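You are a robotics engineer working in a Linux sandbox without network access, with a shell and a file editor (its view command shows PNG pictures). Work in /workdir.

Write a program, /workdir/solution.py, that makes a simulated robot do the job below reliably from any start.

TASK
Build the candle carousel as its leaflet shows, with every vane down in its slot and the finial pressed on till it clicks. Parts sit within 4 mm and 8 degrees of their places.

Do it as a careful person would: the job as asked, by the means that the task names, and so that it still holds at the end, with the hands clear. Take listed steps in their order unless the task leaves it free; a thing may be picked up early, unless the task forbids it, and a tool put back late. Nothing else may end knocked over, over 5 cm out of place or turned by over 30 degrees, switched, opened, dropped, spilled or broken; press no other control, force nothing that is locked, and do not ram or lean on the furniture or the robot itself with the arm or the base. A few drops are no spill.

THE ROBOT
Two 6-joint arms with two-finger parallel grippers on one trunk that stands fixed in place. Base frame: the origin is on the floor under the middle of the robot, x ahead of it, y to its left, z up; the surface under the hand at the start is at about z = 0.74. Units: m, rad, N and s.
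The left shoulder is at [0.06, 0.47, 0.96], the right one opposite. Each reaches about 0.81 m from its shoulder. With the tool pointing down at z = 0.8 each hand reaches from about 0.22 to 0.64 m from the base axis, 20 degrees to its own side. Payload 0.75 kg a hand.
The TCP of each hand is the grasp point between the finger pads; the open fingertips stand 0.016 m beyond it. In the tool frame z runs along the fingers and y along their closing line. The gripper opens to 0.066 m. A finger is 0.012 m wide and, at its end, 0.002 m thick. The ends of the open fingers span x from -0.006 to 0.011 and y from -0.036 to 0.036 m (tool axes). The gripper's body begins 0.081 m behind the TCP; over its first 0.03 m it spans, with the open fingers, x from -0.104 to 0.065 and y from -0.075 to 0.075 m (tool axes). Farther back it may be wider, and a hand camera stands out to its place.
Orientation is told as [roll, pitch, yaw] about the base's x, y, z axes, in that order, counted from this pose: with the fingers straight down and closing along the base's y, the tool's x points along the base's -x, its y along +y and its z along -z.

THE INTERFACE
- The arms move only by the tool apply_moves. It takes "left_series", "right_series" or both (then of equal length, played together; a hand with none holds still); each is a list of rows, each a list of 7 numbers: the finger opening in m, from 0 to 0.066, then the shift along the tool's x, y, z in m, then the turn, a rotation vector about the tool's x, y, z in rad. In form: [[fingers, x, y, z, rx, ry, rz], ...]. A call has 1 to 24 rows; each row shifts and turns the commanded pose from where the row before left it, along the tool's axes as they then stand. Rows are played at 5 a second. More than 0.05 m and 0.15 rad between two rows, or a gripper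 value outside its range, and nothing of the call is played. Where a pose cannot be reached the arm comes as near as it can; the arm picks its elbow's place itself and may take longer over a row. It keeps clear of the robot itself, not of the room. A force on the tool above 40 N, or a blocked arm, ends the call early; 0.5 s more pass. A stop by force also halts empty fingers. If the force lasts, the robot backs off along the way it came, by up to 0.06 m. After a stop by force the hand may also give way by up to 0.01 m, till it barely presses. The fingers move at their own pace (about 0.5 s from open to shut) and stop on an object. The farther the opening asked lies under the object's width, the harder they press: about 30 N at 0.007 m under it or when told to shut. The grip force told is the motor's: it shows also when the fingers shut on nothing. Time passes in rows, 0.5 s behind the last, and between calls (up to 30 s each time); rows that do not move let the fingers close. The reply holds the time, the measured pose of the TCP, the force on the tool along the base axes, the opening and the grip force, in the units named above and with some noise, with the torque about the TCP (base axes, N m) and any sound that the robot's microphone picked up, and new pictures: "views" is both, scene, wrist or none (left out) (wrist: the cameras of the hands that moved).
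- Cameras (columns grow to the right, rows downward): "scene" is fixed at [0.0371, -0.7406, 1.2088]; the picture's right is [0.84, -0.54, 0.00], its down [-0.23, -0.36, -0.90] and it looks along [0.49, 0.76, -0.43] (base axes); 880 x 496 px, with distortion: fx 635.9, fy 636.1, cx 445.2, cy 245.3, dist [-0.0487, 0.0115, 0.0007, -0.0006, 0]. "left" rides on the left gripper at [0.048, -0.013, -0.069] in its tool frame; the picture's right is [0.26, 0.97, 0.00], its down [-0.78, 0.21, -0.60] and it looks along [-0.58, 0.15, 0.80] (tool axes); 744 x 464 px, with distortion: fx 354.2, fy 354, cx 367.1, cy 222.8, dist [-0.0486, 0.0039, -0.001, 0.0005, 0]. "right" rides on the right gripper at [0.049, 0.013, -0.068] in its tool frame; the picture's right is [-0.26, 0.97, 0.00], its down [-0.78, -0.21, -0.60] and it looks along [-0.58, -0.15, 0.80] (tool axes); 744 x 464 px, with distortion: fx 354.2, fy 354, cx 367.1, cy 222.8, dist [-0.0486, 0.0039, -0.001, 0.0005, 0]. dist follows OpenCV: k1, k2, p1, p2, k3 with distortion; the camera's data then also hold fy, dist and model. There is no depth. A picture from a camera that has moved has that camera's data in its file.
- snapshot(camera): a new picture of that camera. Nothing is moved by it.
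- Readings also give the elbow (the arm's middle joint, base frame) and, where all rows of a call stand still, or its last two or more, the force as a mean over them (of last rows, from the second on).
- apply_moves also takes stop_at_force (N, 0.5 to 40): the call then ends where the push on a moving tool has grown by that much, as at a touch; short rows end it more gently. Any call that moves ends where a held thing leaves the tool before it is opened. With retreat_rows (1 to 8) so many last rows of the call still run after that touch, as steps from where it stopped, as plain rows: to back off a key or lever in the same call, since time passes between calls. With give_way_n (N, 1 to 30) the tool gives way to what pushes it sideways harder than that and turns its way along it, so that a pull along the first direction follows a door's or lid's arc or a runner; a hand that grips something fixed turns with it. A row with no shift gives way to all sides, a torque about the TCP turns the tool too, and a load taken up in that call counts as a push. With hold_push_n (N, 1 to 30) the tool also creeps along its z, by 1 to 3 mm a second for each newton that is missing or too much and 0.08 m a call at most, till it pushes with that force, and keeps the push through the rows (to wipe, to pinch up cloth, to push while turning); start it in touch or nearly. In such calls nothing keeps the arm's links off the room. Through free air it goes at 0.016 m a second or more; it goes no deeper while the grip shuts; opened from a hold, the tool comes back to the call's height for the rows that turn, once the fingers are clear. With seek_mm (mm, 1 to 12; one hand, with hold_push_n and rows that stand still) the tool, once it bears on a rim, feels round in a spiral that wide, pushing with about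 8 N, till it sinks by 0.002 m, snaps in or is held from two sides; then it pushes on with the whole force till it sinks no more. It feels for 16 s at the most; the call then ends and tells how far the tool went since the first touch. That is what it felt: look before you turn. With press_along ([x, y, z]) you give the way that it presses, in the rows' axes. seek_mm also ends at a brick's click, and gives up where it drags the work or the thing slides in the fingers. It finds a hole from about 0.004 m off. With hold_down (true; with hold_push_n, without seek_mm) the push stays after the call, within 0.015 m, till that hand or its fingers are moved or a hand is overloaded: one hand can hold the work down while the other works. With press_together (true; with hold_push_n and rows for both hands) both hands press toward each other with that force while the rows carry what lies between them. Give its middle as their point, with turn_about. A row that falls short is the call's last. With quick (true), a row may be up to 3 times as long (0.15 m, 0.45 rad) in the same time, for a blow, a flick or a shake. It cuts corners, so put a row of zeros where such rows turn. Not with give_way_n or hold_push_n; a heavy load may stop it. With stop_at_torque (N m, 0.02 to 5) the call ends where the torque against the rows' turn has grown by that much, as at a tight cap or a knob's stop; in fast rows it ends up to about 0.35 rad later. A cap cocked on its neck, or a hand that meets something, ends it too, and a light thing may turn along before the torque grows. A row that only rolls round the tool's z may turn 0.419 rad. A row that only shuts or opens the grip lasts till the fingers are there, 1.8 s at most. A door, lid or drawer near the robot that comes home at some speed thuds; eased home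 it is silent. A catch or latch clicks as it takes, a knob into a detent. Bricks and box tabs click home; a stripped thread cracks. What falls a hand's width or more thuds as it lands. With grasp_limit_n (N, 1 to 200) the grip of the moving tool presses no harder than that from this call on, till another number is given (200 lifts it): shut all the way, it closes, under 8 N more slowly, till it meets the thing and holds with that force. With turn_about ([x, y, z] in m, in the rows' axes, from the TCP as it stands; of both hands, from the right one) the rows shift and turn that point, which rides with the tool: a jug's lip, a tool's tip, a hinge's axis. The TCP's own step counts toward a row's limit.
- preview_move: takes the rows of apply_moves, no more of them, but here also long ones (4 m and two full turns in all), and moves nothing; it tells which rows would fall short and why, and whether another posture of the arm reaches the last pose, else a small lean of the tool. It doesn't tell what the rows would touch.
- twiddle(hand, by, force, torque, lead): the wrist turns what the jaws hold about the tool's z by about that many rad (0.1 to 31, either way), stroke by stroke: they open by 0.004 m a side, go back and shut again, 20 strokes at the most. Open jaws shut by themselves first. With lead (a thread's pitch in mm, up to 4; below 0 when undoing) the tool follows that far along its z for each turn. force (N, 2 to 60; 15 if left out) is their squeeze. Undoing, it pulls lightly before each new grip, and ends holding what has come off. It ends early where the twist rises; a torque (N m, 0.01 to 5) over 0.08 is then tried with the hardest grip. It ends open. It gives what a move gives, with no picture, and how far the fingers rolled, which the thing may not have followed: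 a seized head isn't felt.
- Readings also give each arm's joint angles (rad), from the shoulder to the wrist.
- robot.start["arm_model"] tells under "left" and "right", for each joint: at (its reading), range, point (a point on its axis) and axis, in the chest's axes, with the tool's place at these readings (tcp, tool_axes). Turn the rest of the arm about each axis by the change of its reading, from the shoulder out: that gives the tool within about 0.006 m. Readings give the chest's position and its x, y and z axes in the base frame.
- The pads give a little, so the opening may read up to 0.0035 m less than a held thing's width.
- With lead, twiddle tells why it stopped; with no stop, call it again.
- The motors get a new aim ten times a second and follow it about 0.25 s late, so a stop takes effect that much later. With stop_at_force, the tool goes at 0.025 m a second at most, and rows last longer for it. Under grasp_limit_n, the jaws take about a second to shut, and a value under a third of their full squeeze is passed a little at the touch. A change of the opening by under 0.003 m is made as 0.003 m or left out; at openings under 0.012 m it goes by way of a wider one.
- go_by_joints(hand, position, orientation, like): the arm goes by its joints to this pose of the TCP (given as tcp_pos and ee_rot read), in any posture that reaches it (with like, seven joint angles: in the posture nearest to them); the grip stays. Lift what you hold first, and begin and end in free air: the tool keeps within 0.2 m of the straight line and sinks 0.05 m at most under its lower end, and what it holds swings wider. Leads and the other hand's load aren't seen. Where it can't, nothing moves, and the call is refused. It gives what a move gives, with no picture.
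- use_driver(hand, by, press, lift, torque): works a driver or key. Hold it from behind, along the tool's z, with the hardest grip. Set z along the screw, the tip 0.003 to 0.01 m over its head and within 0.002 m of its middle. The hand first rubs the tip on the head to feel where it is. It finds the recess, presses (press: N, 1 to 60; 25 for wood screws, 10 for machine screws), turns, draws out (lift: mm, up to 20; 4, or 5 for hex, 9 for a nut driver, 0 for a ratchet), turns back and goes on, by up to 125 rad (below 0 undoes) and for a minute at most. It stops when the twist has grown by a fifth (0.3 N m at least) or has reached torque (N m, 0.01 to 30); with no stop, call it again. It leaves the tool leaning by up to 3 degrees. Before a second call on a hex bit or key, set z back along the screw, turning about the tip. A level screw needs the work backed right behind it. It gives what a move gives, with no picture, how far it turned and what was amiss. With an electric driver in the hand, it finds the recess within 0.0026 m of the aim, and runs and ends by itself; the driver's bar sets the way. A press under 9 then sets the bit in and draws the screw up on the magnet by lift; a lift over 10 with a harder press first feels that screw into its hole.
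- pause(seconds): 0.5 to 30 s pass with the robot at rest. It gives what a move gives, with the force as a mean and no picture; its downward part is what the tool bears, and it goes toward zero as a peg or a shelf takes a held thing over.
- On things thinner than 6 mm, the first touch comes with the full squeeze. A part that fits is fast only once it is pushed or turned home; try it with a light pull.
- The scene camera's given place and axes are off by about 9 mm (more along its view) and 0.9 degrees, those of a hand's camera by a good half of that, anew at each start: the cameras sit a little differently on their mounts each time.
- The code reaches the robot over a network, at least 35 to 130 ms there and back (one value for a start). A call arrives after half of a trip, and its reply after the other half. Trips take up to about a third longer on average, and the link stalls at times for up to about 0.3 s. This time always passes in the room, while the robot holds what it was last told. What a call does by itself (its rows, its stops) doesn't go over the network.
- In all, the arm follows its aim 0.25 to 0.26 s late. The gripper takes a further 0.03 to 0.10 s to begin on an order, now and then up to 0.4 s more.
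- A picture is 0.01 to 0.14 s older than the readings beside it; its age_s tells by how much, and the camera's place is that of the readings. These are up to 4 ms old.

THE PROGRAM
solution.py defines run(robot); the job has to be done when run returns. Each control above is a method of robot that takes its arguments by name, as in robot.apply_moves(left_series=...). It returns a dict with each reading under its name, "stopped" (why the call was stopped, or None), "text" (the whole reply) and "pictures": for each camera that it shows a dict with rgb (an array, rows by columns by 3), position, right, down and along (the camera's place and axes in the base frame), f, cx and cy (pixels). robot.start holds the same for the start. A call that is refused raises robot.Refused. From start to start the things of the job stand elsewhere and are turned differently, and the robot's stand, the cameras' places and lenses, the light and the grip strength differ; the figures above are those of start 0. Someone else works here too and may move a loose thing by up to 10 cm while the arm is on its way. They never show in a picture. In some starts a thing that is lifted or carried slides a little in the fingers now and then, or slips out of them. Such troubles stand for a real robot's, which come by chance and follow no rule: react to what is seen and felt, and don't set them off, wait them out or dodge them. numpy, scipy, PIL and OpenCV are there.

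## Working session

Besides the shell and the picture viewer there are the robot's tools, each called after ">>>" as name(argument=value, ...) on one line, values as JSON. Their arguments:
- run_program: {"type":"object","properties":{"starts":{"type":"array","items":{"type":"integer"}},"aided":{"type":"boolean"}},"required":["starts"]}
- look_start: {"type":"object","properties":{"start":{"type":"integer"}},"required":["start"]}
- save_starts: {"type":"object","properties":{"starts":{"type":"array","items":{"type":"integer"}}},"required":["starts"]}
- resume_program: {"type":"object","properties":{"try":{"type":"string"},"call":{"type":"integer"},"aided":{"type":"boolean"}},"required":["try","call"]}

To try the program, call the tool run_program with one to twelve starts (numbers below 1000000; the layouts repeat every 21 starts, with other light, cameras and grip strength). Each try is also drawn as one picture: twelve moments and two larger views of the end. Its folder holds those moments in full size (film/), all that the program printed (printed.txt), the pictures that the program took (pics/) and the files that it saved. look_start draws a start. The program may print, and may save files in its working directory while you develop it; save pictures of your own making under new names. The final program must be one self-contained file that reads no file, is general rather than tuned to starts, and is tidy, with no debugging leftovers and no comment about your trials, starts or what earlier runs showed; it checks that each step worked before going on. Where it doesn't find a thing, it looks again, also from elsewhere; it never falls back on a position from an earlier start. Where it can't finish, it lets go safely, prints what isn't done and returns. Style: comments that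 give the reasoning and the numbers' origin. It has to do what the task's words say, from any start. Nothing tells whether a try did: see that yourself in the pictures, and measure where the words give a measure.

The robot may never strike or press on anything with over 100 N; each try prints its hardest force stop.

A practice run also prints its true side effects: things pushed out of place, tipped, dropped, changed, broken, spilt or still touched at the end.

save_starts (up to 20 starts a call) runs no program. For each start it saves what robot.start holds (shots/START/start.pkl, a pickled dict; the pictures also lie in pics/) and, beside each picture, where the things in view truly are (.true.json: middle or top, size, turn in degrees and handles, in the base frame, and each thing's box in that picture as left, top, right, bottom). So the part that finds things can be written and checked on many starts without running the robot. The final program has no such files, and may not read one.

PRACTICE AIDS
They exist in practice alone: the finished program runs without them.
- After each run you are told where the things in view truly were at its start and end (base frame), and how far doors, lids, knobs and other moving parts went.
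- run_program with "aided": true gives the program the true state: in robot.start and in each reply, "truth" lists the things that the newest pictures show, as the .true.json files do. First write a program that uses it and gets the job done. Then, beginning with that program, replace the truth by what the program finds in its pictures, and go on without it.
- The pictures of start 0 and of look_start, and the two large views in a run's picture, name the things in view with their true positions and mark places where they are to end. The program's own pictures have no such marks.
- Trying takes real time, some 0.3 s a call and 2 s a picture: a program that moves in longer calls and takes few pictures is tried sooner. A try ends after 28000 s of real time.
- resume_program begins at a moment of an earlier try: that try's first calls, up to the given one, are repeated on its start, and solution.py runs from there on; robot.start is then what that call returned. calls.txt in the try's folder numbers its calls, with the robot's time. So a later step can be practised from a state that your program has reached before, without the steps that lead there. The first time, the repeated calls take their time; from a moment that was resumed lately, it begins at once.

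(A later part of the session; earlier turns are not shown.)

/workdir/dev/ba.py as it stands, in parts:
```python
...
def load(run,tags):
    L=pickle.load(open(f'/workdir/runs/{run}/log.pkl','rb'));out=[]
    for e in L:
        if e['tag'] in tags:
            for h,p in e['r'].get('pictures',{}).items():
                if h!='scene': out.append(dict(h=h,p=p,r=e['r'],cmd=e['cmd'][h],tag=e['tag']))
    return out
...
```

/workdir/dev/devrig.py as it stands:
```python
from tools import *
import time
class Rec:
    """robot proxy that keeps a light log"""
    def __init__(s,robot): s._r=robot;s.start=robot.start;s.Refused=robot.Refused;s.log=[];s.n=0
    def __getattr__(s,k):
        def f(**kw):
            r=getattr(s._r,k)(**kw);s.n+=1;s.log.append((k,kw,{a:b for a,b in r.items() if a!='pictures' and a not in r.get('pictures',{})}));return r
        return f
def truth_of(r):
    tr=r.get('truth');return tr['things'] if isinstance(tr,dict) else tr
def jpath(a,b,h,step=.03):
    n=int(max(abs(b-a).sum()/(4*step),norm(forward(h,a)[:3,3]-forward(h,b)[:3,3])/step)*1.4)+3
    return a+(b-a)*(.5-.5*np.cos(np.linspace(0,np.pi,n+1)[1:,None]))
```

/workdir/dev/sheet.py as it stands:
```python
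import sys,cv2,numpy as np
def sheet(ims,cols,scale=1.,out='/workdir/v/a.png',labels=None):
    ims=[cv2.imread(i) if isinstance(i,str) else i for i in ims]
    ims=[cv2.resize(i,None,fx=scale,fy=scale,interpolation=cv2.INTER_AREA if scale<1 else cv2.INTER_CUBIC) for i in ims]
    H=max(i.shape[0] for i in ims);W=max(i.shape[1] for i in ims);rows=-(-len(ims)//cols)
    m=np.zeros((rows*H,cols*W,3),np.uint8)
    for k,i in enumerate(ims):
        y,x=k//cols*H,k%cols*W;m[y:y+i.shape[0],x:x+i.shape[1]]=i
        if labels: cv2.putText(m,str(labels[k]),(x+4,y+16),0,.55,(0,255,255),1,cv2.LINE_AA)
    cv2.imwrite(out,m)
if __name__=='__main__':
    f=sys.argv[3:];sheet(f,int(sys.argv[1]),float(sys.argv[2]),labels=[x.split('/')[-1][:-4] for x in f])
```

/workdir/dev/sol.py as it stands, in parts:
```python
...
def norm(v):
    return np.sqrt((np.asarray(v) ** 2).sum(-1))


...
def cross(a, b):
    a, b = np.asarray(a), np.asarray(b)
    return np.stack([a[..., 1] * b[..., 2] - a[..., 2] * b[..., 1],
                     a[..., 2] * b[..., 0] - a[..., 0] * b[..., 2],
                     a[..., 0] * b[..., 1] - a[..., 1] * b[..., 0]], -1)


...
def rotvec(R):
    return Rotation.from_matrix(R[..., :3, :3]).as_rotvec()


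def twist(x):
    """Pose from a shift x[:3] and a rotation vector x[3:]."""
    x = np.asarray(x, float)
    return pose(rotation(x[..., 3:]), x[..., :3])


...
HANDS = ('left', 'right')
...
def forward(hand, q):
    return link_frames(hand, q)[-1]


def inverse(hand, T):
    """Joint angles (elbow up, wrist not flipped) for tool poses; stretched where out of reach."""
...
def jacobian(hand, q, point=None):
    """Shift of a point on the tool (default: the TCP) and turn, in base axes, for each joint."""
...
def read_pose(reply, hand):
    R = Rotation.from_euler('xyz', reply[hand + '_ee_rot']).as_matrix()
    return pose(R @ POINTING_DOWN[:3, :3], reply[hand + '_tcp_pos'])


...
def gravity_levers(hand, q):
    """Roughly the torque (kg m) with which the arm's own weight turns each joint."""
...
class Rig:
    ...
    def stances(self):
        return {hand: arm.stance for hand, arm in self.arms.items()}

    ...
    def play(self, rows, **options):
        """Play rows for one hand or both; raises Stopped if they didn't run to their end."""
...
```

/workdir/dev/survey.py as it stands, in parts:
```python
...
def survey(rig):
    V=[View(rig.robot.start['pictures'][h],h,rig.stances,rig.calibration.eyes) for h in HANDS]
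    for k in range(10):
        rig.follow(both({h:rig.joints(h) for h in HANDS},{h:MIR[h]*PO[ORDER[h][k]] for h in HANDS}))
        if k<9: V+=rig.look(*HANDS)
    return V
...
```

>>> run_program(starts=[0,1,2,3,4,5,6,7,8,9,10,11], aided=true)

```text
start 0: the program ran to its end; ended at 330 s after 165 calls; force stops 0; side effects: none; picture: runs/008_start0/film.png
truly, at the start (base frame, m): carousel platter middle [0.608, -0.32, 0.83], turned -90.0 degrees; wooden tree middle [0.75, -0.226, 0.75], turned 83.0 degrees; wooden tree middle [0.708, -0.189, 0.768], turned 179.0 degrees; wooden tree middle [0.617, -0.223, 0.776], turned -132.0 degrees; turned post middle [0.428, -0.19, 0.818], turned -90.0 degrees; turned post middle [0.428, -0.25, 0.818], turned -90.0 degrees; cross beam middle [0.363, -0.074, 0.753], turned 114.0 degrees; small taper middle [0.353, -0.19, 0.784], turned -90.0 degrees; small taper middle [0.353, -0.24, 0.784], turned -90.0 degrees; small taper middle [0.353, -0.29, 0.784], turned -90.0 degrees; small taper middle [0.353, -0.34, 0.784], turned -90.0 degrees; rotor hub middle [0.499, -0.356, 0.763], turned -172.0 degrees; rotor vane middle [0.414, 0.285, 0.758], turned 176.0 degrees; rotor vane middle [0.367, 0.197, 0.758], turned 0.0 degrees; rotor vane middle [0.618, 0.255, 0.759], turned 101.0 degrees; rotor vane middle [0.482, 0.163, 0.761], turned 21.0 degrees
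truly, at the end (base frame, m): carousel platter middle [0.608, -0.32, 0.83], turned -90.0 degrees; wooden tree middle [0.75, -0.226, 0.75], turned 83.0 degrees; wooden tree middle [0.708, -0.189, 0.768], turned 179.0 degrees; wooden tree middle [0.617, -0.223, 0.776], turned -132.0 degrees; turned post middle [0.428, -0.19, 0.818], turned -90.0 degrees; turned post middle [0.428, -0.25, 0.818], turned -90.0 degrees; cross beam middle [0.363, -0.074, 0.753], turned 114.0 degrees; small taper middle [0.353, -0.19, 0.784], turned -90.0 degrees; small taper middle [0.353, -0.24, 0.784], turned -90.0 degrees; small taper middle [0.353, -0.29, 0.784], turned -90.0 degrees; small taper middle [0.353, -0.34, 0.784], turned -90.0 degrees; rotor hub middle [0.499, -0.356, 0.763], turned -172.0 degrees; rotor vane middle [0.414, 0.285, 0.758], turned 176.0 degrees; rotor vane middle [0.367, 0.197, 0.758], turned 0.0 degrees; rotor vane middle [0.618, 0.255, 0.759], turned 101.0 degrees; rotor vane middle [0.482, 0.163, 0.761], turned 21.0 degrees
wall 115 158 MB 128

start 1: the program ran to its end; ended at 339 s after 172 calls; force stops 0; side effects: none; picture: runs/008_start1/film.png
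truly, at the start (base frame, m): carousel platter middle [0.515, -0.108, 0.83], turned 92.0 degrees; wooden tree middle [0.621, 0.047, 0.755], turned 81.0 degrees; wooden tree middle [0.607, 0.183, 0.768], turned -175.0 degrees; wooden tree middle [0.43, -0.04, 0.776], turned -110.0 degrees; turned post middle [0.328, -0.04, 0.818], turned -90.0 degrees; turned post middle [0.328, -0.1, 0.818], turned -90.0 degrees; cross beam middle [0.254, 0.074, 0.753], turned -107.0 degrees; small taper middle [0.253, -0.04, 0.784], turned -90.0 degrees; small taper middle [0.253, -0.09, 0.784], turned -90.0 degrees; small taper middle [0.253, -0.14, 0.784], turned -90.0 degrees; small taper middle [0.253, -0.19, 0.784], turned -90.0 degrees; rotor hub middle [0.361, -0.247, 0.762], turned 46.0 degrees; rotor vane middle [0.239, 0.222, 0.758], turned 4.0 degrees; rotor vane middle [0.296, 0.427, 0.758], turned -101.0 degrees; rotor vane middle [0.294, 0.31, 0.767], turned 0.0 degrees; rotor vane middle [0.373, 0.453, 0.758], turned -104.0 degrees
truly, at the end (base frame, m): carousel platter middle [0.515, -0.108, 0.83], turned 92.0 degrees; wooden tree middle [0.621, 0.047, 0.755], turned 81.0 degrees; wooden tree middle [0.607, 0.183, 0.768], turned -175.0 degrees; wooden tree middle [0.43, -0.04, 0.776], turned -110.0 degrees; turned post middle [0.328, -0.04, 0.818], turned -90.0 degrees; turned post middle [0.328, -0.1, 0.818], turned -90.0 degrees; cross beam middle [0.254, 0.074, 0.753], turned -107.0 degrees; small taper middle [0.253, -0.04, 0.784], turned -90.0 degrees; small taper middle [0.253, -0.09, 0.784], turned -90.0 degrees; small taper middle [0.253, -0.14, 0.784], turned -90.0 degrees; small taper middle [0.253, -0.19, 0.784], turned -90.0 degrees; rotor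 hub middle [0.361, -0.247, 0.762], turned 46.0 degrees; rotor vane middle [0.239, 0.222, 0.758], turned 4.0 degrees; rotor vane middle [0.296, 0.427, 0.758], turned -101.0 degrees; rotor vane middle [0.294, 0.31, 0.767], turned 0.0 degrees; rotor vane middle [0.373, 0.453, 0.758], turned -104.0 degrees
wall 117 167 MB 128

start 2: the program ran to its end; ended at 331 s after 169 calls; force stops 0; side effects: none; picture: runs/008_start2/film.png
truly, at the start (base frame, m): carousel platter middle [0.619, -0.327, 0.83], turned 4.0 degrees; wooden tree middle [0.657, -0.151, 0.768], turned 3.0 degrees; wooden tree middle [0.596, -0.119, 0.776], turned 128.0 degrees; wooden tree middle [0.657, -0.069, 0.768], turned 26.0 degrees; turned post middle [0.378, -0.14, 0.818], turned -90.0 degrees; turned post middle [0.378, -0.2, 0.818], turned -90.0 degrees; cross beam middle [0.313, 0.03, 0.753], turned -90.0 degrees; small taper middle [0.303, -0.14, 0.784], turned -90.0 degrees; small taper middle [0.303, -0.19, 0.784], turned -90.0 degrees; small taper middle [0.303, -0.24, 0.784], turned -90.0 degrees; small taper middle [0.303, -0.29, 0.784], turned -90.0 degrees; rotor hub middle [0.456, -0.284, 0.763], turned -2.0 degrees; rotor vane middle [0.448, 0.345, 0.759], turned -155.0 degrees; rotor vane middle [0.324, 0.241, 0.759], turned -110.0 degrees; rotor vane middle [0.43, 0.23, 0.761], turned 1.0 degrees; rotor vane middle [0.586, 0.339, 0.758], turned -153.0 degrees
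truly, at the end (base frame, m): carousel platter middle [0.619, -0.327, 0.83], turned 4.0 degrees; wooden tree middle [0.657, -0.151, 0.768], turned 3.0 degrees; wooden tree middle [0.596, -0.119, 0.776], turned 128.0 degrees; wooden tree middle [0.657, -0.069, 0.768], turned 26.0 degrees; turned post middle [0.378, -0.14, 0.818], turned -90.0 degrees; turned post middle [0.378, -0.2, 0.818], turned -90.0 degrees; cross beam middle [0.313, 0.03, 0.753], turned -90.0 degrees; small taper middle [0.303, -0.14, 0.784], turned -90.0 degrees; small taper middle [0.303, -0.19, 0.784], turned -90.0 degrees; small taper middle [0.303, -0.24, 0.784], turned -90.0 degrees; small taper middle [0.303, -0.29, 0.784], turned -90.0 degrees; rotor hub middle [0.456, -0.284, 0.763], turned -2.0 degrees; rotor vane middle [0.448, 0.345, 0.759], turned -155.0 degrees; rotor vane middle [0.324, 0.241, 0.759], turned -110.0 degrees; rotor vane middle [0.43, 0.23, 0.761], turned 1.0 degrees; rotor vane middle [0.586, 0.339, 0.758], turned -153.0 degrees
wall 113 160 MB 127

start 3: the program ran to its end; ended at 325 s after 167 calls; force stops 0; side effects: none; picture: runs/008_start3/film.png
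truly, at the start (base frame, m): carousel platter middle [0.534, -0.314, 0.83], turned 93.0 degrees; wooden tree middle [0.65, -0.028, 0.768], turned -56.0 degrees; wooden tree middle [0.631, -0.185, 0.776], turned 155.0 degrees; wooden tree middle [0.503, -0.125, 0.776], turned -54.0 degrees; turned post middle [0.378, -0.14, 0.818], turned -90.0 degrees; turned post middle [0.378, -0.2, 0.818], turned -90.0 degrees; cross beam middle [0.276, -0.021, 0.753], turned 76.0 degrees; small taper middle [0.303, -0.14, 0.784], turned -90.0 degrees; small taper middle [0.303, -0.19, 0.784], turned -90.0 degrees; small taper middle [0.303, -0.24, 0.784], turned -90.0 degrees; small taper middle [0.303, -0.29, 0.784], turned -90.0 degrees; rotor hub middle [0.422, -0.321, 0.763], turned 170.0 degrees; rotor vane middle [0.275, 0.213, 0.759], turned -94.0 degrees; rotor vane middle [0.412, 0.218, 0.758], turned -77.0 degrees; rotor vane middle [0.383, 0.36, 0.758], turned 31.0 degrees; rotor vane middle [0.523, 0.365, 0.758], turned -37.0 degrees
truly, at the end (base frame, m): carousel platter middle [0.534, -0.314, 0.83], turned 93.0 degrees; wooden tree middle [0.65, -0.028, 0.768], turned -56.0 degrees; wooden tree middle [0.631, -0.185, 0.776], turned 155.0 degrees; wooden tree middle [0.503, -0.125, 0.776], turned -54.0 degrees; turned post middle [0.378, -0.14, 0.818], turned -90.0 degrees; turned post middle [0.378, -0.2, 0.818], turned -90.0 degrees; cross beam middle [0.276, -0.021, 0.753], turned 76.0 degrees; small taper middle [0.303, -0.14, 0.784], turned -90.0 degrees; small taper middle [0.303, -0.19, 0.784], turned -90.0 degrees; small taper middle [0.303, -0.24, 0.784], turned -90.0 degrees; small taper middle [0.303, -0.29, 0.784], turned -90.0 degrees; rotor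 hub middle [0.422, -0.321, 0.763], turned 170.0 degrees; rotor vane middle [0.275, 0.213, 0.759], turned -94.0 degrees; rotor vane middle [0.412, 0.218, 0.758], turned -77.0 degrees; rotor vane middle [0.383, 0.36, 0.758], turned 31.0 degrees; rotor vane middle [0.523, 0.365, 0.758], turned -37.0 degrees
wall 113 156 MB 128

start 4: the program ran to its end; ended at 335 s after 168 calls; force stops 0; side effects: none; picture: runs/008_start4/film.png
truly, at the start (base frame, m): carousel platter middle [0.55, -0.332, 0.83], turned -10.0 degrees; wooden tree middle [0.506, -0.127, 0.776], turned -149.0 degrees; wooden tree middle [0.626, -0.082, 0.776], turned -16.0 degrees; wooden tree middle [0.555, -0.161, 0.776], turned -73.0 degrees; turned post middle [0.378, -0.14, 0.818], turned -90.0 degrees; turned post middle [0.378, -0.2, 0.818], turned -90.0 degrees; cross beam middle [0.27, -0.064, 0.753], turned -92.0 degrees; small taper middle [0.303, -0.14, 0.784], turned -90.0 degrees; small taper middle [0.303, -0.19, 0.784], turned -90.0 degrees; small taper middle [0.303, -0.24, 0.784], turned -90.0 degrees; small taper middle [0.303, -0.29, 0.784], turned -90.0 degrees; rotor hub middle [0.422, -0.328, 0.763], turned 95.0 degrees; rotor vane middle [0.398, 0.317, 0.758], turned -95.0 degrees; rotor vane middle [0.619, 0.357, 0.75], turned -52.0 degrees; rotor vane middle [0.429, 0.212, 0.761], turned 2.0 degrees; rotor vane middle [0.479, 0.367, 0.757], turned 147.0 degrees
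truly, at the end (base frame, m): carousel platter middle [0.55, -0.332, 0.83], turned -10.0 degrees; wooden tree middle [0.506, -0.127, 0.776], turned -149.0 degrees; wooden tree middle [0.626, -0.082, 0.776], turned -16.0 degrees; wooden tree middle [0.555, -0.161, 0.776], turned -73.0 degrees; turned post middle [0.378, -0.14, 0.818], turned -90.0 degrees; turned post middle [0.378, -0.2, 0.818], turned -90.0 degrees; cross beam middle [0.27, -0.064, 0.753], turned -92.0 degrees; small taper middle [0.303, -0.14, 0.784], turned -90.0 degrees; small taper middle [0.303, -0.19, 0.784], turned -90.0 degrees; small taper middle [0.303, -0.24, 0.784], turned -90.0 degrees; small taper middle [0.303, -0.29, 0.784], turned -90.0 degrees; rotor hub middle [0.422, -0.328, 0.763], turned 95.0 degrees; rotor vane middle [0.398, 0.317, 0.758], turned -95.0 degrees; rotor vane middle [0.619, 0.357, 0.75], turned -52.0 degrees; rotor vane middle [0.429, 0.212, 0.761], turned 2.0 degrees; rotor vane middle [0.479, 0.367, 0.757], turned 147.0 degrees
wall 111 166 MB 127

start 5: the program ran to its end; ended at 345 s after 169 calls; force stops 0; side effects: none; picture: runs/008_start5/film.png
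truly, at the start (base frame, m): carousel platter middle [0.553, -0.254, 0.83], turned -30.0 degrees; wooden tree middle [0.515, -0.066, 0.776], turned -156.0 degrees; wooden tree middle [0.48, -0.128, 0.776], turned 83.0 degrees; wooden tree middle [0.615, 0.177, 0.757], turned 40.0 degrees; turned post middle [0.328, -0.09, 0.818], turned -90.0 degrees; turned post middle [0.328, -0.15, 0.818], turned -90.0 degrees; cross beam middle [0.284, 0.11, 0.753], turned 87.0 degrees; small taper middle [0.253, -0.09, 0.784], turned -90.0 degrees; small taper middle [0.253, -0.14, 0.784], turned -90.0 degrees; small taper middle [0.253, -0.19, 0.784], turned -90.0 degrees; small taper middle [0.253, -0.24, 0.784], turned -90.0 degrees; rotor hub middle [0.375, -0.284, 0.763], turned -120.0 degrees; rotor vane middle [0.358, 0.329, 0.758], turned 84.0 degrees; rotor vane middle [0.243, 0.348, 0.761], turned -68.0 degrees; rotor vane middle [0.278, 0.244, 0.759], turned 176.0 degrees; rotor vane middle [0.476, 0.383, 0.758], turned -139.0 degrees
truly, at the end (base frame, m): carousel platter middle [0.553, -0.254, 0.83], turned -30.0 degrees; wooden tree middle [0.515, -0.066, 0.776], turned -156.0 degrees; wooden tree middle [0.48, -0.128, 0.776], turned 83.0 degrees; wooden tree middle [0.615, 0.177, 0.757], turned 40.0 degrees; turned post middle [0.328, -0.09, 0.818], turned -90.0 degrees; turned post middle [0.328, -0.15, 0.818], turned -90.0 degrees; cross beam middle [0.284, 0.11, 0.753], turned 87.0 degrees; small taper middle [0.253, -0.09, 0.784], turned -90.0 degrees; small taper middle [0.253, -0.14, 0.784], turned -90.0 degrees; small taper middle [0.253, -0.19, 0.784], turned -90.0 degrees; small taper middle [0.253, -0.24, 0.784], turned -90.0 degrees; rotor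 hub middle [0.375, -0.284, 0.763], turned -120.0 degrees; rotor vane middle [0.358, 0.329, 0.758], turned 84.0 degrees; rotor vane middle [0.243, 0.348, 0.761], turned -68.0 degrees; rotor vane middle [0.278, 0.244, 0.759], turned 176.0 degrees; rotor vane middle [0.476, 0.383, 0.758], turned -139.0 degrees
wall 121 173 MB 127

start 6: the program ran to its end; ended at 337 s after 170 calls; force stops 0; side effects: none; picture: runs/008_start6/film.png
truly, at the start (base frame, m): carousel platter middle [0.562, -0.203, 0.83], turned -66.0 degrees; wooden tree middle [0.296, 0.066, 0.776], turned -160.0 degrees; wooden tree middle [0.6, 0.044, 0.768], turned -98.0 degrees; wooden tree middle [0.614, -0.005, 0.768], turned -84.0 degrees; turned post middle [0.328, -0.09, 0.818], turned -90.0 degrees; turned post middle [0.328, -0.15, 0.818], turned -90.0 degrees; cross beam middle [0.232, 0.087, 0.753], turned 83.0 degrees; small taper middle [0.253, -0.09, 0.784], turned -90.0 degrees; small taper middle [0.253, -0.14, 0.784], turned -90.0 degrees; small taper middle [0.253, -0.19, 0.784], turned -90.0 degrees; small taper middle [0.253, -0.24, 0.784], turned -90.0 degrees; rotor hub middle [0.42, -0.274, 0.763], turned 30.0 degrees; rotor vane middle [0.278, 0.404, 0.761], turned -170.0 degrees; rotor vane middle [0.294, 0.33, 0.767], turned 0.0 degrees; rotor vane middle [0.33, 0.233, 0.758], turned -14.0 degrees; rotor vane middle [0.558, 0.345, 0.76], turned -140.0 degrees
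truly, at the end (base frame, m): carousel platter middle [0.562, -0.203, 0.83], turned -66.0 degrees; wooden tree middle [0.296, 0.066, 0.776], turned -160.0 degrees; wooden tree middle [0.6, 0.044, 0.768], turned -98.0 degrees; wooden tree middle [0.614, -0.005, 0.768], turned -84.0 degrees; turned post middle [0.328, -0.09, 0.818], turned -90.0 degrees; turned post middle [0.328, -0.15, 0.818], turned -90.0 degrees; cross beam middle [0.232, 0.087, 0.753], turned 83.0 degrees; small taper middle [0.253, -0.09, 0.784], turned -90.0 degrees; small taper middle [0.253, -0.14, 0.784], turned -90.0 degrees; small taper middle [0.253, -0.19, 0.784], turned -90.0 degrees; small taper middle [0.253, -0.24, 0.784], turned -90.0 degrees; rotor hub middle [0.42, -0.274, 0.763], turned 30.0 degrees; rotor vane middle [0.278, 0.404, 0.761], turned -170.0 degrees; rotor vane middle [0.294, 0.33, 0.767], turned 0.0 degrees; rotor vane middle [0.33, 0.233, 0.758], turned -14.0 degrees; rotor vane middle [0.558, 0.345, 0.76], turned -140.0 degrees
wall 116 169 MB 128

start 7: the program ran to its end; ended at 337 s after 167 calls; force stops 0; side effects: none; picture: runs/008_start7/film.png
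truly, at the start (base frame, m): carousel platter middle [0.569, -0.201, 0.83], turned 113.0 degrees; wooden tree middle [0.652, 0.049, 0.768], turned 62.0 degrees; wooden tree middle [0.35, -0.067, 0.776], turned 88.0 degrees; wooden tree middle [0.624, -0.097, 0.776], turned -163.0 degrees; turned post middle [0.378, -0.14, 0.818], turned -90.0 degrees; turned post middle [0.378, -0.2, 0.818], turned -90.0 degrees; cross beam middle [0.291, -0.001, 0.753], turned 89.0 degrees; small taper middle [0.303, -0.14, 0.784], turned -90.0 degrees; small taper middle [0.303, -0.19, 0.784], turned -90.0 degrees; small taper middle [0.303, -0.24, 0.784], turned -90.0 degrees; small taper middle [0.303, -0.29, 0.784], turned -90.0 degrees; rotor hub middle [0.628, -0.344, 0.762], turned 83.0 degrees; rotor vane middle [0.345, 0.337, 0.759], turned -141.0 degrees; rotor vane middle [0.344, 0.28, 0.767], turned 0.0 degrees; rotor vane middle [0.511, 0.281, 0.759], turned 171.0 degrees; rotor vane middle [0.494, 0.35, 0.767], turned 0.0 degrees
truly, at the end (base frame, m): carousel platter middle [0.569, -0.201, 0.83], turned 113.0 degrees; wooden tree middle [0.652, 0.049, 0.768], turned 62.0 degrees; wooden tree middle [0.35, -0.067, 0.776], turned 88.0 degrees; wooden tree middle [0.624, -0.097, 0.776], turned -163.0 degrees; turned post middle [0.378, -0.14, 0.818], turned -90.0 degrees; turned post middle [0.378, -0.2, 0.818], turned -90.0 degrees; cross beam middle [0.291, -0.001, 0.753], turned 89.0 degrees; small taper middle [0.303, -0.14, 0.784], turned -90.0 degrees; small taper middle [0.303, -0.19, 0.784], turned -90.0 degrees; small taper middle [0.303, -0.24, 0.784], turned -90.0 degrees; small taper middle [0.303, -0.29, 0.784], turned -90.0 degrees; rotor hub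 middle [0.628, -0.344, 0.762], turned 83.0 degrees; rotor vane middle [0.345, 0.337, 0.759], turned -141.0 degrees; rotor vane middle [0.344, 0.28, 0.767], turned 0.0 degrees; rotor vane middle [0.511, 0.281, 0.759], turned 171.0 degrees; rotor vane middle [0.494, 0.35, 0.767], turned 0.0 degrees
wall 114 163 MB 127

start 8: the program ran to its end; ended at 341 s after 171 calls; force stops 0; side effects: none; picture: runs/008_start8/film.png
truly, at the start (base frame, m): carousel platter middle [0.566, -0.299, 0.83], turned 37.0 degrees; wooden tree middle [0.627, -0.093, 0.776], turned 116.0 degrees; wooden tree middle [0.259, -0.167, 0.776], turned 135.0 degrees; wooden tree middle [0.683, 0.074, 0.751], turned -86.0 degrees; turned post middle [0.378, -0.14, 0.818], turned -90.0 degrees; turned post middle [0.378, -0.2, 0.818], turned -90.0 degrees; cross beam middle [0.313, -0.011, 0.753], turned 68.0 degrees; small taper middle [0.303, -0.14, 0.784], turned -90.0 degrees; small taper middle [0.303, -0.19, 0.784], turned -90.0 degrees; small taper middle [0.303, -0.24, 0.784], turned -90.0 degrees; small taper middle [0.303, -0.29, 0.784], turned -90.0 degrees; rotor hub middle [0.383, -0.35, 0.761], turned 108.0 degrees; rotor vane middle [0.353, 0.353, 0.759], turned -147.0 degrees; rotor vane middle [0.384, 0.243, 0.758], turned 66.0 degrees; rotor vane middle [0.286, 0.193, 0.756], turned -169.0 degrees; rotor vane middle [0.485, 0.355, 0.758], turned -78.0 degrees
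truly, at the end (base frame, m): carousel platter middle [0.566, -0.299, 0.83], turned 37.0 degrees; wooden tree middle [0.627, -0.093, 0.776], turned 116.0 degrees; wooden tree middle [0.259, -0.167, 0.776], turned 135.0 degrees; wooden tree middle [0.683, 0.074, 0.751], turned -86.0 degrees; turned post middle [0.378, -0.14, 0.818], turned -90.0 degrees; turned post middle [0.378, -0.2, 0.818], turned -90.0 degrees; cross beam middle [0.313, -0.011, 0.753], turned 68.0 degrees; small taper middle [0.303, -0.14, 0.784], turned -90.0 degrees; small taper middle [0.303, -0.19, 0.784], turned -90.0 degrees; small taper middle [0.303, -0.24, 0.784], turned -90.0 degrees; small taper middle [0.303, -0.29, 0.784], turned -90.0 degrees; rotor hub middle [0.383, -0.35, 0.761], turned 108.0 degrees; rotor vane middle [0.353, 0.353, 0.759], turned -147.0 degrees; rotor vane middle [0.384, 0.243, 0.758], turned 66.0 degrees; rotor vane middle [0.286, 0.193, 0.756], turned -169.0 degrees; rotor vane middle [0.485, 0.355, 0.758], turned -78.0 degrees
wall 113 168 MB 127

start 9: the program ran to its end; ended at 349 s after 171 calls; force stops 0; side effects: none; picture: runs/008_start9/film.png
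truly, at the start (base frame, m): carousel platter middle [0.556, -0.296, 0.83], turned -130.0 degrees; wooden tree middle [0.63, -0.163, 0.776], turned -118.0 degrees; wooden tree middle [0.58, -0.159, 0.776], turned 82.0 degrees; wooden tree middle [0.622, -0.118, 0.776], turned -89.0 degrees; turned post middle [0.378, -0.14, 0.818], turned -90.0 degrees; turned post middle [0.378, -0.2, 0.818], turned -90.0 degrees; cross beam middle [0.337, 0.044, 0.753], turned -96.0 degrees; small taper middle [0.303, -0.14, 0.784], turned -90.0 degrees; small taper middle [0.303, -0.19, 0.784], turned -90.0 degrees; small taper middle [0.303, -0.24, 0.784], turned -90.0 degrees; small taper middle [0.303, -0.29, 0.784], turned -90.0 degrees; rotor hub middle [0.369, -0.274, 0.763], turned -62.0 degrees; rotor vane middle [0.286, 0.334, 0.761], turned -79.0 degrees; rotor vane middle [0.262, 0.203, 0.752], turned -79.0 degrees; rotor vane middle [0.39, 0.2, 0.758], turned 110.0 degrees; rotor vane middle [0.63, 0.2, 0.758], turned 74.0 degrees
truly, at the end (base frame, m): carousel platter middle [0.556, -0.296, 0.83], turned -130.0 degrees; wooden tree middle [0.63, -0.163, 0.776], turned -118.0 degrees; wooden tree middle [0.58, -0.159, 0.776], turned 82.0 degrees; wooden tree middle [0.622, -0.118, 0.776], turned -89.0 degrees; turned post middle [0.378, -0.14, 0.818], turned -90.0 degrees; turned post middle [0.378, -0.2, 0.818], turned -90.0 degrees; cross beam middle [0.337, 0.044, 0.753], turned -96.0 degrees; small taper middle [0.303, -0.14, 0.784], turned -90.0 degrees; small taper middle [0.303, -0.19, 0.784], turned -90.0 degrees; small taper middle [0.303, -0.24, 0.784], turned -90.0 degrees; small taper middle [0.303, -0.29, 0.784], turned -90.0 degrees; rotor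 hub middle [0.369, -0.274, 0.763], turned -62.0 degrees; rotor vane middle [0.286, 0.334, 0.761], turned -79.0 degrees; rotor vane middle [0.262, 0.203, 0.752], turned -79.0 degrees; rotor vane middle [0.39, 0.2, 0.758], turned 110.0 degrees; rotor vane middle [0.63, 0.2, 0.758], turned 74.0 degrees
wall 113 175 MB 127

start 10: the program ran to its end; ended at 344 s after 170 calls; force stops 0; side effects: none; picture: runs/008_start10/film.png
truly, at the start (base frame, m): carousel platter middle [0.504, -0.152, 0.83], turned 82.0 degrees; wooden tree middle [0.627, 0.08, 0.757], turned -107.0 degrees; wooden tree middle [0.578, 0.179, 0.776], turned 84.0 degrees; wooden tree middle [0.411, -0.132, 0.776], turned -89.0 degrees; turned post middle [0.328, -0.09, 0.818], turned -90.0 degrees; turned post middle [0.328, -0.15, 0.818], turned -90.0 degrees; cross beam middle [0.263, 0.08, 0.753], turned -90.0 degrees; small taper middle [0.253, -0.09, 0.784], turned -90.0 degrees; small taper middle [0.253, -0.14, 0.784], turned -90.0 degrees; small taper middle [0.253, -0.19, 0.784], turned -90.0 degrees; small taper middle [0.253, -0.24, 0.784], turned -90.0 degrees; rotor hub middle [0.333, -0.225, 0.763], turned -36.0 degrees; rotor vane middle [0.294, 0.4, 0.767], turned 0.0 degrees; rotor vane middle [0.311, 0.334, 0.758], turned 169.0 degrees; rotor vane middle [0.328, 0.295, 0.758], turned 1.0 degrees; rotor vane middle [0.444, 0.4, 0.767], turned 0.0 degrees
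truly, at the end (base frame, m): carousel platter middle [0.504, -0.152, 0.83], turned 82.0 degrees; wooden tree middle [0.627, 0.08, 0.757], turned -107.0 degrees; wooden tree middle [0.578, 0.179, 0.776], turned 84.0 degrees; wooden tree middle [0.411, -0.132, 0.776], turned -89.0 degrees; turned post middle [0.328, -0.09, 0.818], turned -90.0 degrees; turned post middle [0.328, -0.15, 0.818], turned -90.0 degrees; cross beam middle [0.263, 0.08, 0.753], turned -90.0 degrees; small taper middle [0.253, -0.09, 0.784], turned -90.0 degrees; small taper middle [0.253, -0.14, 0.784], turned -90.0 degrees; small taper middle [0.253, -0.19, 0.784], turned -90.0 degrees; small taper middle [0.253, -0.24, 0.784], turned -90.0 degrees; rotor hub middle [0.333, -0.225, 0.763], turned -36.0 degrees; rotor vane middle [0.294, 0.4, 0.767], turned 0.0 degrees; rotor vane middle [0.311, 0.334, 0.758], turned 169.0 degrees; rotor vane middle [0.328, 0.295, 0.758], turned 1.0 degrees; rotor vane middle [0.444, 0.4, 0.767], turned 0.0 degrees
wall 117 176 MB 128

start 11: the program ran to its end; ended at 358 s after 169 calls; force stops 0; side effects: none; picture: runs/008_start11/film.png
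truly, at the start (base frame, m): carousel platter middle [0.496, -0.407, 0.83], turned 13.0 degrees; wooden tree middle [0.462, -0.24, 0.776], turned 57.0 degrees; wooden tree middle [0.575, -0.222, 0.776], turned 54.0 degrees; wooden tree middle [0.572, -0.096, 0.776], turned -172.0 degrees; turned post middle [0.328, -0.24, 0.818], turned -90.0 degrees; turned post middle [0.328, -0.3, 0.818], turned -90.0 degrees; cross beam middle [0.263, -0.07, 0.753], turned -90.0 degrees; small taper middle [0.253, -0.24, 0.784], turned -90.0 degrees; small taper middle [0.253, -0.29, 0.784], turned -90.0 degrees; small taper middle [0.253, -0.34, 0.784], turned -90.0 degrees; rotor hub middle [0.378, -0.432, 0.763], turned 61.0 degrees; rotor vane middle [0.294, 0.25, 0.767], turned 0.0 degrees; rotor vane middle [0.337, 0.166, 0.758], turned -4.0 degrees; rotor vane middle [0.3, 0.074, 0.759], turned 150.0 degrees; rotor vane middle [0.567, 0.127, 0.758], turned 18.0 degrees; rotor vane middle [0.444, 0.18, 0.767], turned 0.0 degrees
truly, at the end (base frame, m): carousel platter middle [0.496, -0.407, 0.83], turned 13.0 degrees; wooden tree middle [0.462, -0.24, 0.776], turned 57.0 degrees; wooden tree middle [0.575, -0.222, 0.776], turned 54.0 degrees; wooden tree middle [0.572, -0.096, 0.776], turned -172.0 degrees; turned post middle [0.328, -0.24, 0.818], turned -90.0 degrees; turned post middle [0.328, -0.3, 0.818], turned -90.0 degrees; cross beam middle [0.263, -0.07, 0.753], turned -90.0 degrees; small taper middle [0.253, -0.24, 0.784], turned -90.0 degrees; small taper middle [0.253, -0.29, 0.784], turned -90.0 degrees; small taper middle [0.253, -0.34, 0.784], turned -90.0 degrees; small taper middle [0.253, -0.39, 0.784], turned -90.0 degrees; rotor hub middle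 [0.378, -0.432, 0.763], turned 61.0 degrees; rotor vane middle [0.294, 0.25, 0.767], turned 0.0 degrees; rotor vane middle [0.337, 0.166, 0.758], turned -4.0 degrees; rotor vane middle [0.3, 0.074, 0.759], turned 150.0 degrees; rotor vane middle [0.567, 0.127, 0.758], turned 18.0 degrees
wall 118 183 MB 127
```

```bash
cd /workdir; ls runs | tail -12 | tr '\n' ' '; df -h /workdir | tail -1
```

```text
008_start0 008_start1 008_start10 008_start11 008_start2 008_start3 008_start4 008_start5 008_start6 008_start7 008_start8 008_start9 /dev/vda        252G  2.8G   79G   4% /
```

```bash
cd /workdir
cat > /tmp/a.py <<'EOF'
from tools import *
A=[];Ln=[]
for s in range(12):
    log,out,l=pickle.load(open(f'runs/008_start{s}/servo.pkl','rb'));A.append(out);Ln+=[np.r_[l[h][1],l[h][-1]]*1e3 for h in HANDS]
A=np.vstack(A)
print('cols: e0(tool xyz) drift e1 n e2 e3 e4');print('mean',A.mean(0));print('sd  ',A.std(0))
for n,k in (('e1',4),('e2',8),('e3',11),('e4',14)): print(n,np.percentile(norm(A[:,k:k+2]),[50,75,90,100]))
print(np.mean(Ln,0),np.std(Ln,0))
print(log[-5][2]['text'])
EOF
./py /tmp/a.py
```

```text
cols: e0(tool xyz) drift e1 n e2 e3 e4
mean [-0.21 -0.01 -0.13  0.61  0.12  0.07 -0.02  4.9   0.02  0.   -0.08 -0.1   0.16 -0.45 -0.05  0.18 -0.24]
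sd   [1.35 1.36 1.59 0.35 1.1  1.14 1.61 0.47 0.66 0.64 1.01 0.92 1.02 1.87 1.13 1.04 1.5 ]
e1 [1.38 1.89 2.45 3.46]
e2 [0.73 1.17 1.42 2.2 ]
e3 [1.09 1.65 2.24 2.73]
e4 [1.2  1.87 2.48 3.52]
[ 0.46  2.57  0.   -3.78 -0.77 -3.85 -0.16 -1.04  0.56  3.11  1.89  5.02] [1.06 3.06 1.91 3.25 2.5  2.76 0.65 2.76 2.27 3.98 3.15 2.38]
t: 346.6
left_tcp_pos: [0.381, 0.4731, 1.1472]
left_ee_rot: [-0.026, -0.489, 0.016]
left_ft_force: [0.6, 0.5, 0.1]
left_wrist_torque: [0.02, -0.03, 0.02]
left_opening: 0.0659
left_grasp_force: 0.0
left_joint angles: [-0.03, -0.412, 0.0, 1.766, 0.033, 1.3, -0.021]
left_elbow: [-0.0059, 0.468, 1.2591]
right_tcp_pos: [0.3792, -0.0589, 1.033]
right_ee_rot: [-0.011, -0.232, 0.7]
right_ft_force: [2.6, 2.7, -0.1]
right_wrist_torque: [0.3, -0.12, 0.01]
right_opening: 0.0659
right_grasp_force: 0.0
right_joint angles: [0.935, 0.419, 0.0, 1.093, -0.065, 1.407, 0.239]
right_elbow: [0.165, -0.328, 1.21]
right joints allow a turn about the tool's z of: [2.793, -3.142]
chest position: [0.0, -0.0001, 0.9598]
chest axes: [[1.0, 0.0, 0.0], [0.0, 1.0, 0.0], [0.0, 0.0, 1.0]]
```

```bash
cd /workdir; cat > /tmp/a.py <<'EOF'
from tools import *
np.set_printoptions(precision=1,suppress=True,linewidth=200,formatter={'float':lambda x:'%6.1f'%x})
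def series(s):
    log,out,l=pickle.load(open(f'runs/008_start{s}/servo.pkl','rb'));cal,V,tr=pickle.load(open(f'runs/008_start{s}/survey.pkl','rb'))
    cmd={h:forward(h,V[0].stances[h].q) for h in HANDS};S={h:[] for h in HANDS}
    for k,kw,r in log:
        for h in HANDS:
            rows=kw.get(h+'_series',[])
            for row in rows: cmd[h]=cmd[h]@twist(row[1:])
            if h+'_ee_rot' in r and (rows or k=='pause'):
                qj=np.delete(np.array(r[h+'_joint angles']),2)*([-1,1,1,-1,1,-1] if h=='left' else 1)
                S[h].append((r['t'],len(rows),inverse(h,cmd[h]),inverse(h,read_pose(r,h)),qj,r[h+'_ft_force']))
    return S
if __name__=='__main__':
  S=series(3)['left'];i=[k for k,x in enumerate(S) if x[1]==0][9]
  for a,b in zip(S[i-5:i+26],S[i-4:i+27]): print('%5.1f %2d'%(b[0],b[1]),'dA',(b[2]-a[2])*1e3,'dq',(b[3]-a[3])*1e3,'lead',(b[2]-b[3])*1e3)
  print(np.std([x[3]-x[4] for x in S],0)*1e3,np.mean([x[3]-x[4] for x in S],0)*1e3)
EOF
./py /tmp/a.py; cp /tmp/a.py dev/servolog.py
```

```text
129.4  8 dA [   0.0   14.6   91.4   39.7  -76.3  -61.9] dq [  -3.3   15.1   83.5   32.5  -77.2  -54.7] lead [  -3.3   20.0   -4.1   18.4    3.8  -12.9]
130.4  2 dA [   3.3    5.8    3.2   20.3   -3.1  -14.8] dq [   3.0    5.0    1.1   21.6   -0.3  -14.8] lead [  -3.0   20.8   -2.0   17.1    1.0  -12.9]
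131.3  2 dA [   3.0  -27.5    1.1  -32.6   -7.8   27.2] dq [  -0.9    0.5    7.2  -13.3   -8.4    3.8] lead [   0.9   -7.3   -8.1   -2.2    1.6   10.5]
132.1  1 dA [  -0.9    0.5    7.2    4.7   -3.2  -10.7] dq [   1.0   -0.0    9.5   -1.5   -7.4    1.0] lead [  -1.0   -6.7  -10.4    4.0    5.9   -1.3]
135.6  0 dA [   0.0    0.0    0.0    0.0    0.0    0.0] dq [  -0.0   -1.3    2.0    0.4   -0.6   -0.6] lead [  -1.0   -5.4  -12.5    3.6    6.5   -0.7]
137.0  4 dA [  -5.4   32.6  -13.5   21.0    4.0  -20.7] dq [  -2.6    7.9   -9.2   11.4    1.0  -17.3] lead [  -3.8   19.3  -16.8   13.3    9.6   -4.1]
137.9  2 dA [   3.8    6.6   -2.5    7.8  -11.0    3.8] dq [   0.2    6.0   -6.7    2.5    0.2    5.4] lead [  -0.2   19.8  -12.6   18.6   -1.6   -5.6]
138.9  2 dA [   0.2    2.2   11.1    1.2    9.4   -4.7] dq [   1.1    2.5    3.1    8.7   -2.3   -9.6] lead [  -1.1   19.6   -4.6   11.1   10.1   -0.7]
139.8  2 dA [   1.1  -45.7    3.1  -25.2    2.4   18.5] dq [   1.6   -9.8    0.5  -18.4    6.0   13.1] lead [  -1.6  -16.3   -2.0    4.3    6.5    4.8]
140.8  2 dA [   1.6   36.3    0.5   11.9  -17.7    1.2] dq [   2.2    0.5    1.5    4.4   -9.9    9.7] lead [  -2.2   19.5   -3.0   11.8   -1.3   -3.8]
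141.7  2 dA [   2.2    5.1    1.5  -21.9   -0.3   -6.8] dq [   1.6    8.6    1.0  -18.7   -4.6   -4.0] lead [  -1.6   16.0   -2.5    8.7    3.0   -6.6]
143.1  4 dA [  -8.9    3.4   14.2   35.6    6.2  -22.7] dq [  -3.0    2.1   11.6   22.2    1.8  -14.1] lead [  -7.5   17.4    0.1   22.1    7.3  -15.2]
144.8  6 dA [   0.0    8.4   23.2   17.8  -33.2  -25.3] dq [  -1.4   11.4   15.4   19.5  -15.6  -24.7] lead [  -6.0   14.4    8.0   20.4  -10.3  -15.8]
149.0 18 dA [-147.9  278.2 -521.6   41.8  271.2  -57.1] dq [-150.4  278.7 -506.0   54.2  260.9  -69.3] lead [  -3.5   14.0   -7.6    8.0    0.1   -3.7]
151.0  7 dA [   0.0    9.8   95.2   34.7  -75.8  -64.9] dq [  -3.8    9.8   87.1   43.3  -69.5  -73.8] lead [   0.2   14.0    0.5   -0.6   -6.3    5.2]
151.9  2 dA [  -0.2  -20.2  -12.9    5.7   -3.7   -2.8] dq [   0.9    0.4   -8.0   -5.4   -4.4    7.0] lead [  -0.9   -6.7   -4.4   10.5   -5.6   -4.6]
152.9  2 dA [   0.9    0.4   14.9    6.5   12.6   -5.6] dq [  -0.6   -0.1    9.7   11.6    2.7  -11.4] lead [   0.6   -6.2    0.8    5.4    4.2    1.2]
153.6  1 dA [  -0.6   -0.0   -2.3   -1.5   -3.4   -0.7] dq [   0.3   -1.3    2.7    0.9   -0.8    0.3] lead [  -0.3   -5.0   -4.2    3.0    1.6    0.1]
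157.2  0 dA [   0.0    0.0    0.0    0.0    0.0    0.0] dq [  -0.5    0.7   -3.5   -0.3    3.7   -0.1] lead [   0.2   -5.7   -0.7    3.3   -2.2    0.2]
158.7  5 dA [   8.5   29.2   11.0  -16.1  -23.1    7.0] dq [   4.5   10.5    5.6   -8.8  -18.8    1.1] lead [   4.2   13.1    4.7   -4.0   -6.5    6.0]
159.7  2 dA [  -4.2  -42.0   -6.2    7.8   -4.2  -13.0] dq [  -2.8   -3.0    0.1    0.4   -1.8   -7.8] lead [   2.8  -25.9   -1.6    3.4   -8.9    0.8]
160.6  2 dA [  -2.8   43.0    0.1   17.2    9.0   -2.6] dq [  -0.3    1.5   -1.8   10.4    1.9   -1.1] lead [   0.3   15.6    0.3   10.3   -1.8   -0.7]
161.8  2 dA [  -0.3    2.2   -1.8   -6.4    7.7   -1.4] dq [   0.5    2.2    6.3   -1.8    7.1   -1.6] lead [  -0.5   15.6   -7.8    5.7   -1.2   -0.6]
162.7  2 dA [   0.5  -21.5   -7.2   -1.8   -9.8    8.4] dq [  -0.3    0.9   -4.9   -2.4   -5.1    3.9] lead [   0.3   -6.8  -10.2    6.2   -5.9    3.9]
163.7  2 dA [  -0.3    0.9   -2.6    6.5    5.3   -8.7] dq [   0.5   -0.1   -1.4    6.5    1.8    0.9] lead [  -0.5   -5.7  -11.3    6.2   -2.4   -5.7]
165.2  5 dA [   7.0   -0.0   29.7  -16.3  -21.1   -4.4] dq [   5.6   -0.3   19.5   -7.7  -17.4  -12.3] lead [   0.9   -5.5   -1.1   -2.3   -6.0    2.2]
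166.8  5 dA [  -8.0   27.7   23.0   26.2  -22.4  -24.3] dq [  -7.1    8.4   19.6   12.8  -19.9  -20.3] lead [  -0.0   13.8    2.3   11.1   -8.5   -1.8]
172.1 24 dA [  19.9 -162.9  -81.3 -683.9  197.4 1135.1] dq [  21.1 -127.7  -64.3 -669.5  183.1 1131.6] lead [  -1.2  -21.4  -14.7   -3.3    5.8    1.7]
174.5  9 dA [   3.3  -25.4  -14.4 -139.9   39.0  235.2] dq [   1.3  -32.0  -16.9 -139.5   44.6  227.0] lead [   0.8  -14.8  -12.2   -3.7    0.1   10.0]
176.6  8 dA [  -8.0   42.5  105.8   -4.2 -100.5    9.4] dq [  -1.5    5.4  102.3  -13.7 -102.5   22.2] lead [  -5.7   22.3   -8.6    5.8    2.1   -2.9]
177.6  2 dA [   5.7  -27.3    6.6    5.5  -10.2   -3.6] dq [  -0.6   -1.1    2.1   11.1   -6.3   -8.7] lead [   0.6   -3.9   -4.1    0.1   -1.8    2.2]
[   0.6    0.9    1.4    1.2    1.5    1.3] [   0.1   -0.0    0.4    0.3   -0.6   -1.1]
```

```bash
cd /workdir; cat > /tmp/a.py <<'EOF'
from servolog import *
def fuse(h,qi,qj):
    T=forward(h,qi);J=jacobian(h,qj);F=forward(h,qj);e=np.r_[T[:3,3]-F[:3,3],rotvec(T@inv(F))];W=1/np.array([.1e-3]*3+[1.2e-3]*3)**2
    return qj+np.linalg.solve(J.T*W@J+np.eye(6)/.0005**2,J.T*W@e),e
if __name__=='__main__':
  E=[];R=[]
  for s in range(12):
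    for h,S in series(s).items():
        Q=[]
        for x in S: q,e=fuse(h,x[3],x[4]);Q.append(q);E.append(e)
        A=[];y=[];jj=[]
        for k in range(1,len(S)):
            if S[k][1]==0: continue
            dq=Q[k]-Q[k-1];ld=S[k][2]-Q[k];g=gravity_levers(h,Q[k]);T=forward(h,Q[k]);Ji=np.linalg.inv(jacobian(h,Q[k]))
            G=Ji@np.block([[np.eye(3),-np.cross(np.eye(3),T[:3,3]-[.35,0,1])],[np.zeros((3,3)),np.eye(3)]])
            for j in range(6):
                if abs(dq[j])>.004 and S[k][1]<10 and Q[k][4]>.3:
                    row=np.zeros(30);row[:6]=G[j];w=np.sign(dq[j]);row[6+4*j:10+4*j]=[g[j],w,w*abs(g[j])*(j==1),0];A.append(row);y.append(ld[j]);jj.append(j)
        A=np.array(A);y=np.array(y);jj=np.array(jj);x=np.linalg.solve(A.T@A+.02*np.eye(30),A.T@y);r=y-A@x
        R.append(np.r_[x[:6],x[6::4],x[7::4],x[12],[r[jj==j].std() for j in range(6)]]*1e3)
  print('fk(joints) vs pose',np.std(E,0)*1e3,np.mean(E,0)*1e3)
  R=np.array(R);print('D(6) sag(6) play(6) byload res(6)');print(R[:6]);print(R.mean(0));print(R.std(0))
EOF
./py /tmp/a.py; cp /tmp/a.py dev/fuse.py
```

```text
fk(joints) vs pose [   0.3    0.3    0.4    1.2    1.1    1.3] [   0.0   -0.0   -0.0    0.0   -0.2    0.0]
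D(6) sag(6) play(6) byload res(6)
[[  -1.4    1.6  -11.9   17.0   15.6   -0.7    0.0  -28.0  -21.3  -20.4   -0.3    0.4    1.7   10.1    6.3    2.7    2.5    1.7   11.6    1.3    1.9    3.0    3.3    3.6    3.2]
 [  -1.0   -1.1  -13.2  -17.7   20.5   -0.9    0.0  -33.0  -19.1  -27.0   -7.6    0.2    3.7   13.5    5.3    2.7    1.8    1.8    5.0    2.5    1.0    2.8    2.5    2.9    2.9]
 [  -1.6    0.6  -12.1   16.2   17.1   -0.2    0.0  -33.0  -16.5  -25.4  -11.8    0.0    2.2   11.8    4.4    2.1    2.4    1.1    8.9    2.0    2.2    6.3    2.5    4.2    2.8]
 [   0.1    1.2  -14.8  -19.0   13.6    0.1    0.0  -29.4  -17.5  -24.0  -13.7    0.0    2.0    9.5    6.4    1.6    2.7    2.2   10.2    1.7    1.7    3.5    3.6    4.0    4.6]
 [   0.9    0.4   -8.6   10.7    6.2    1.8    0.0  -27.0   -5.4  -17.2  -34.9   -0.0    2.3    8.5    6.9    2.3    3.0    2.6   11.6    0.9    1.7    2.3    4.2    3.2    3.7]
 [   1.0    0.3   -9.6  -14.3   11.6   -1.6    0.0  -41.3    7.2  -18.7  -32.6   -0.1    1.4    7.7    4.2    2.7    1.2    1.7   16.6    0.9    1.7    2.1    4.1    3.0    4.8]]
[  -0.2    0.1  -11.4   -1.4   13.5   -0.2    0.0  -29.3  -14.3  -22.7  -18.6    0.0    2.0   10.6    4.8    2.2    2.0    2.0    9.8    1.3    2.0    4.0    3.3    3.8    3.6]
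[   1.1    1.3    2.2   16.4    3.5    1.3    0.0    4.2    8.4   14.4   21.5    0.2    0.9    3.3    1.7    0.7    0.8    0.6    4.5    0.5    0.6    1.2    0.5    0.6    0.6]
```

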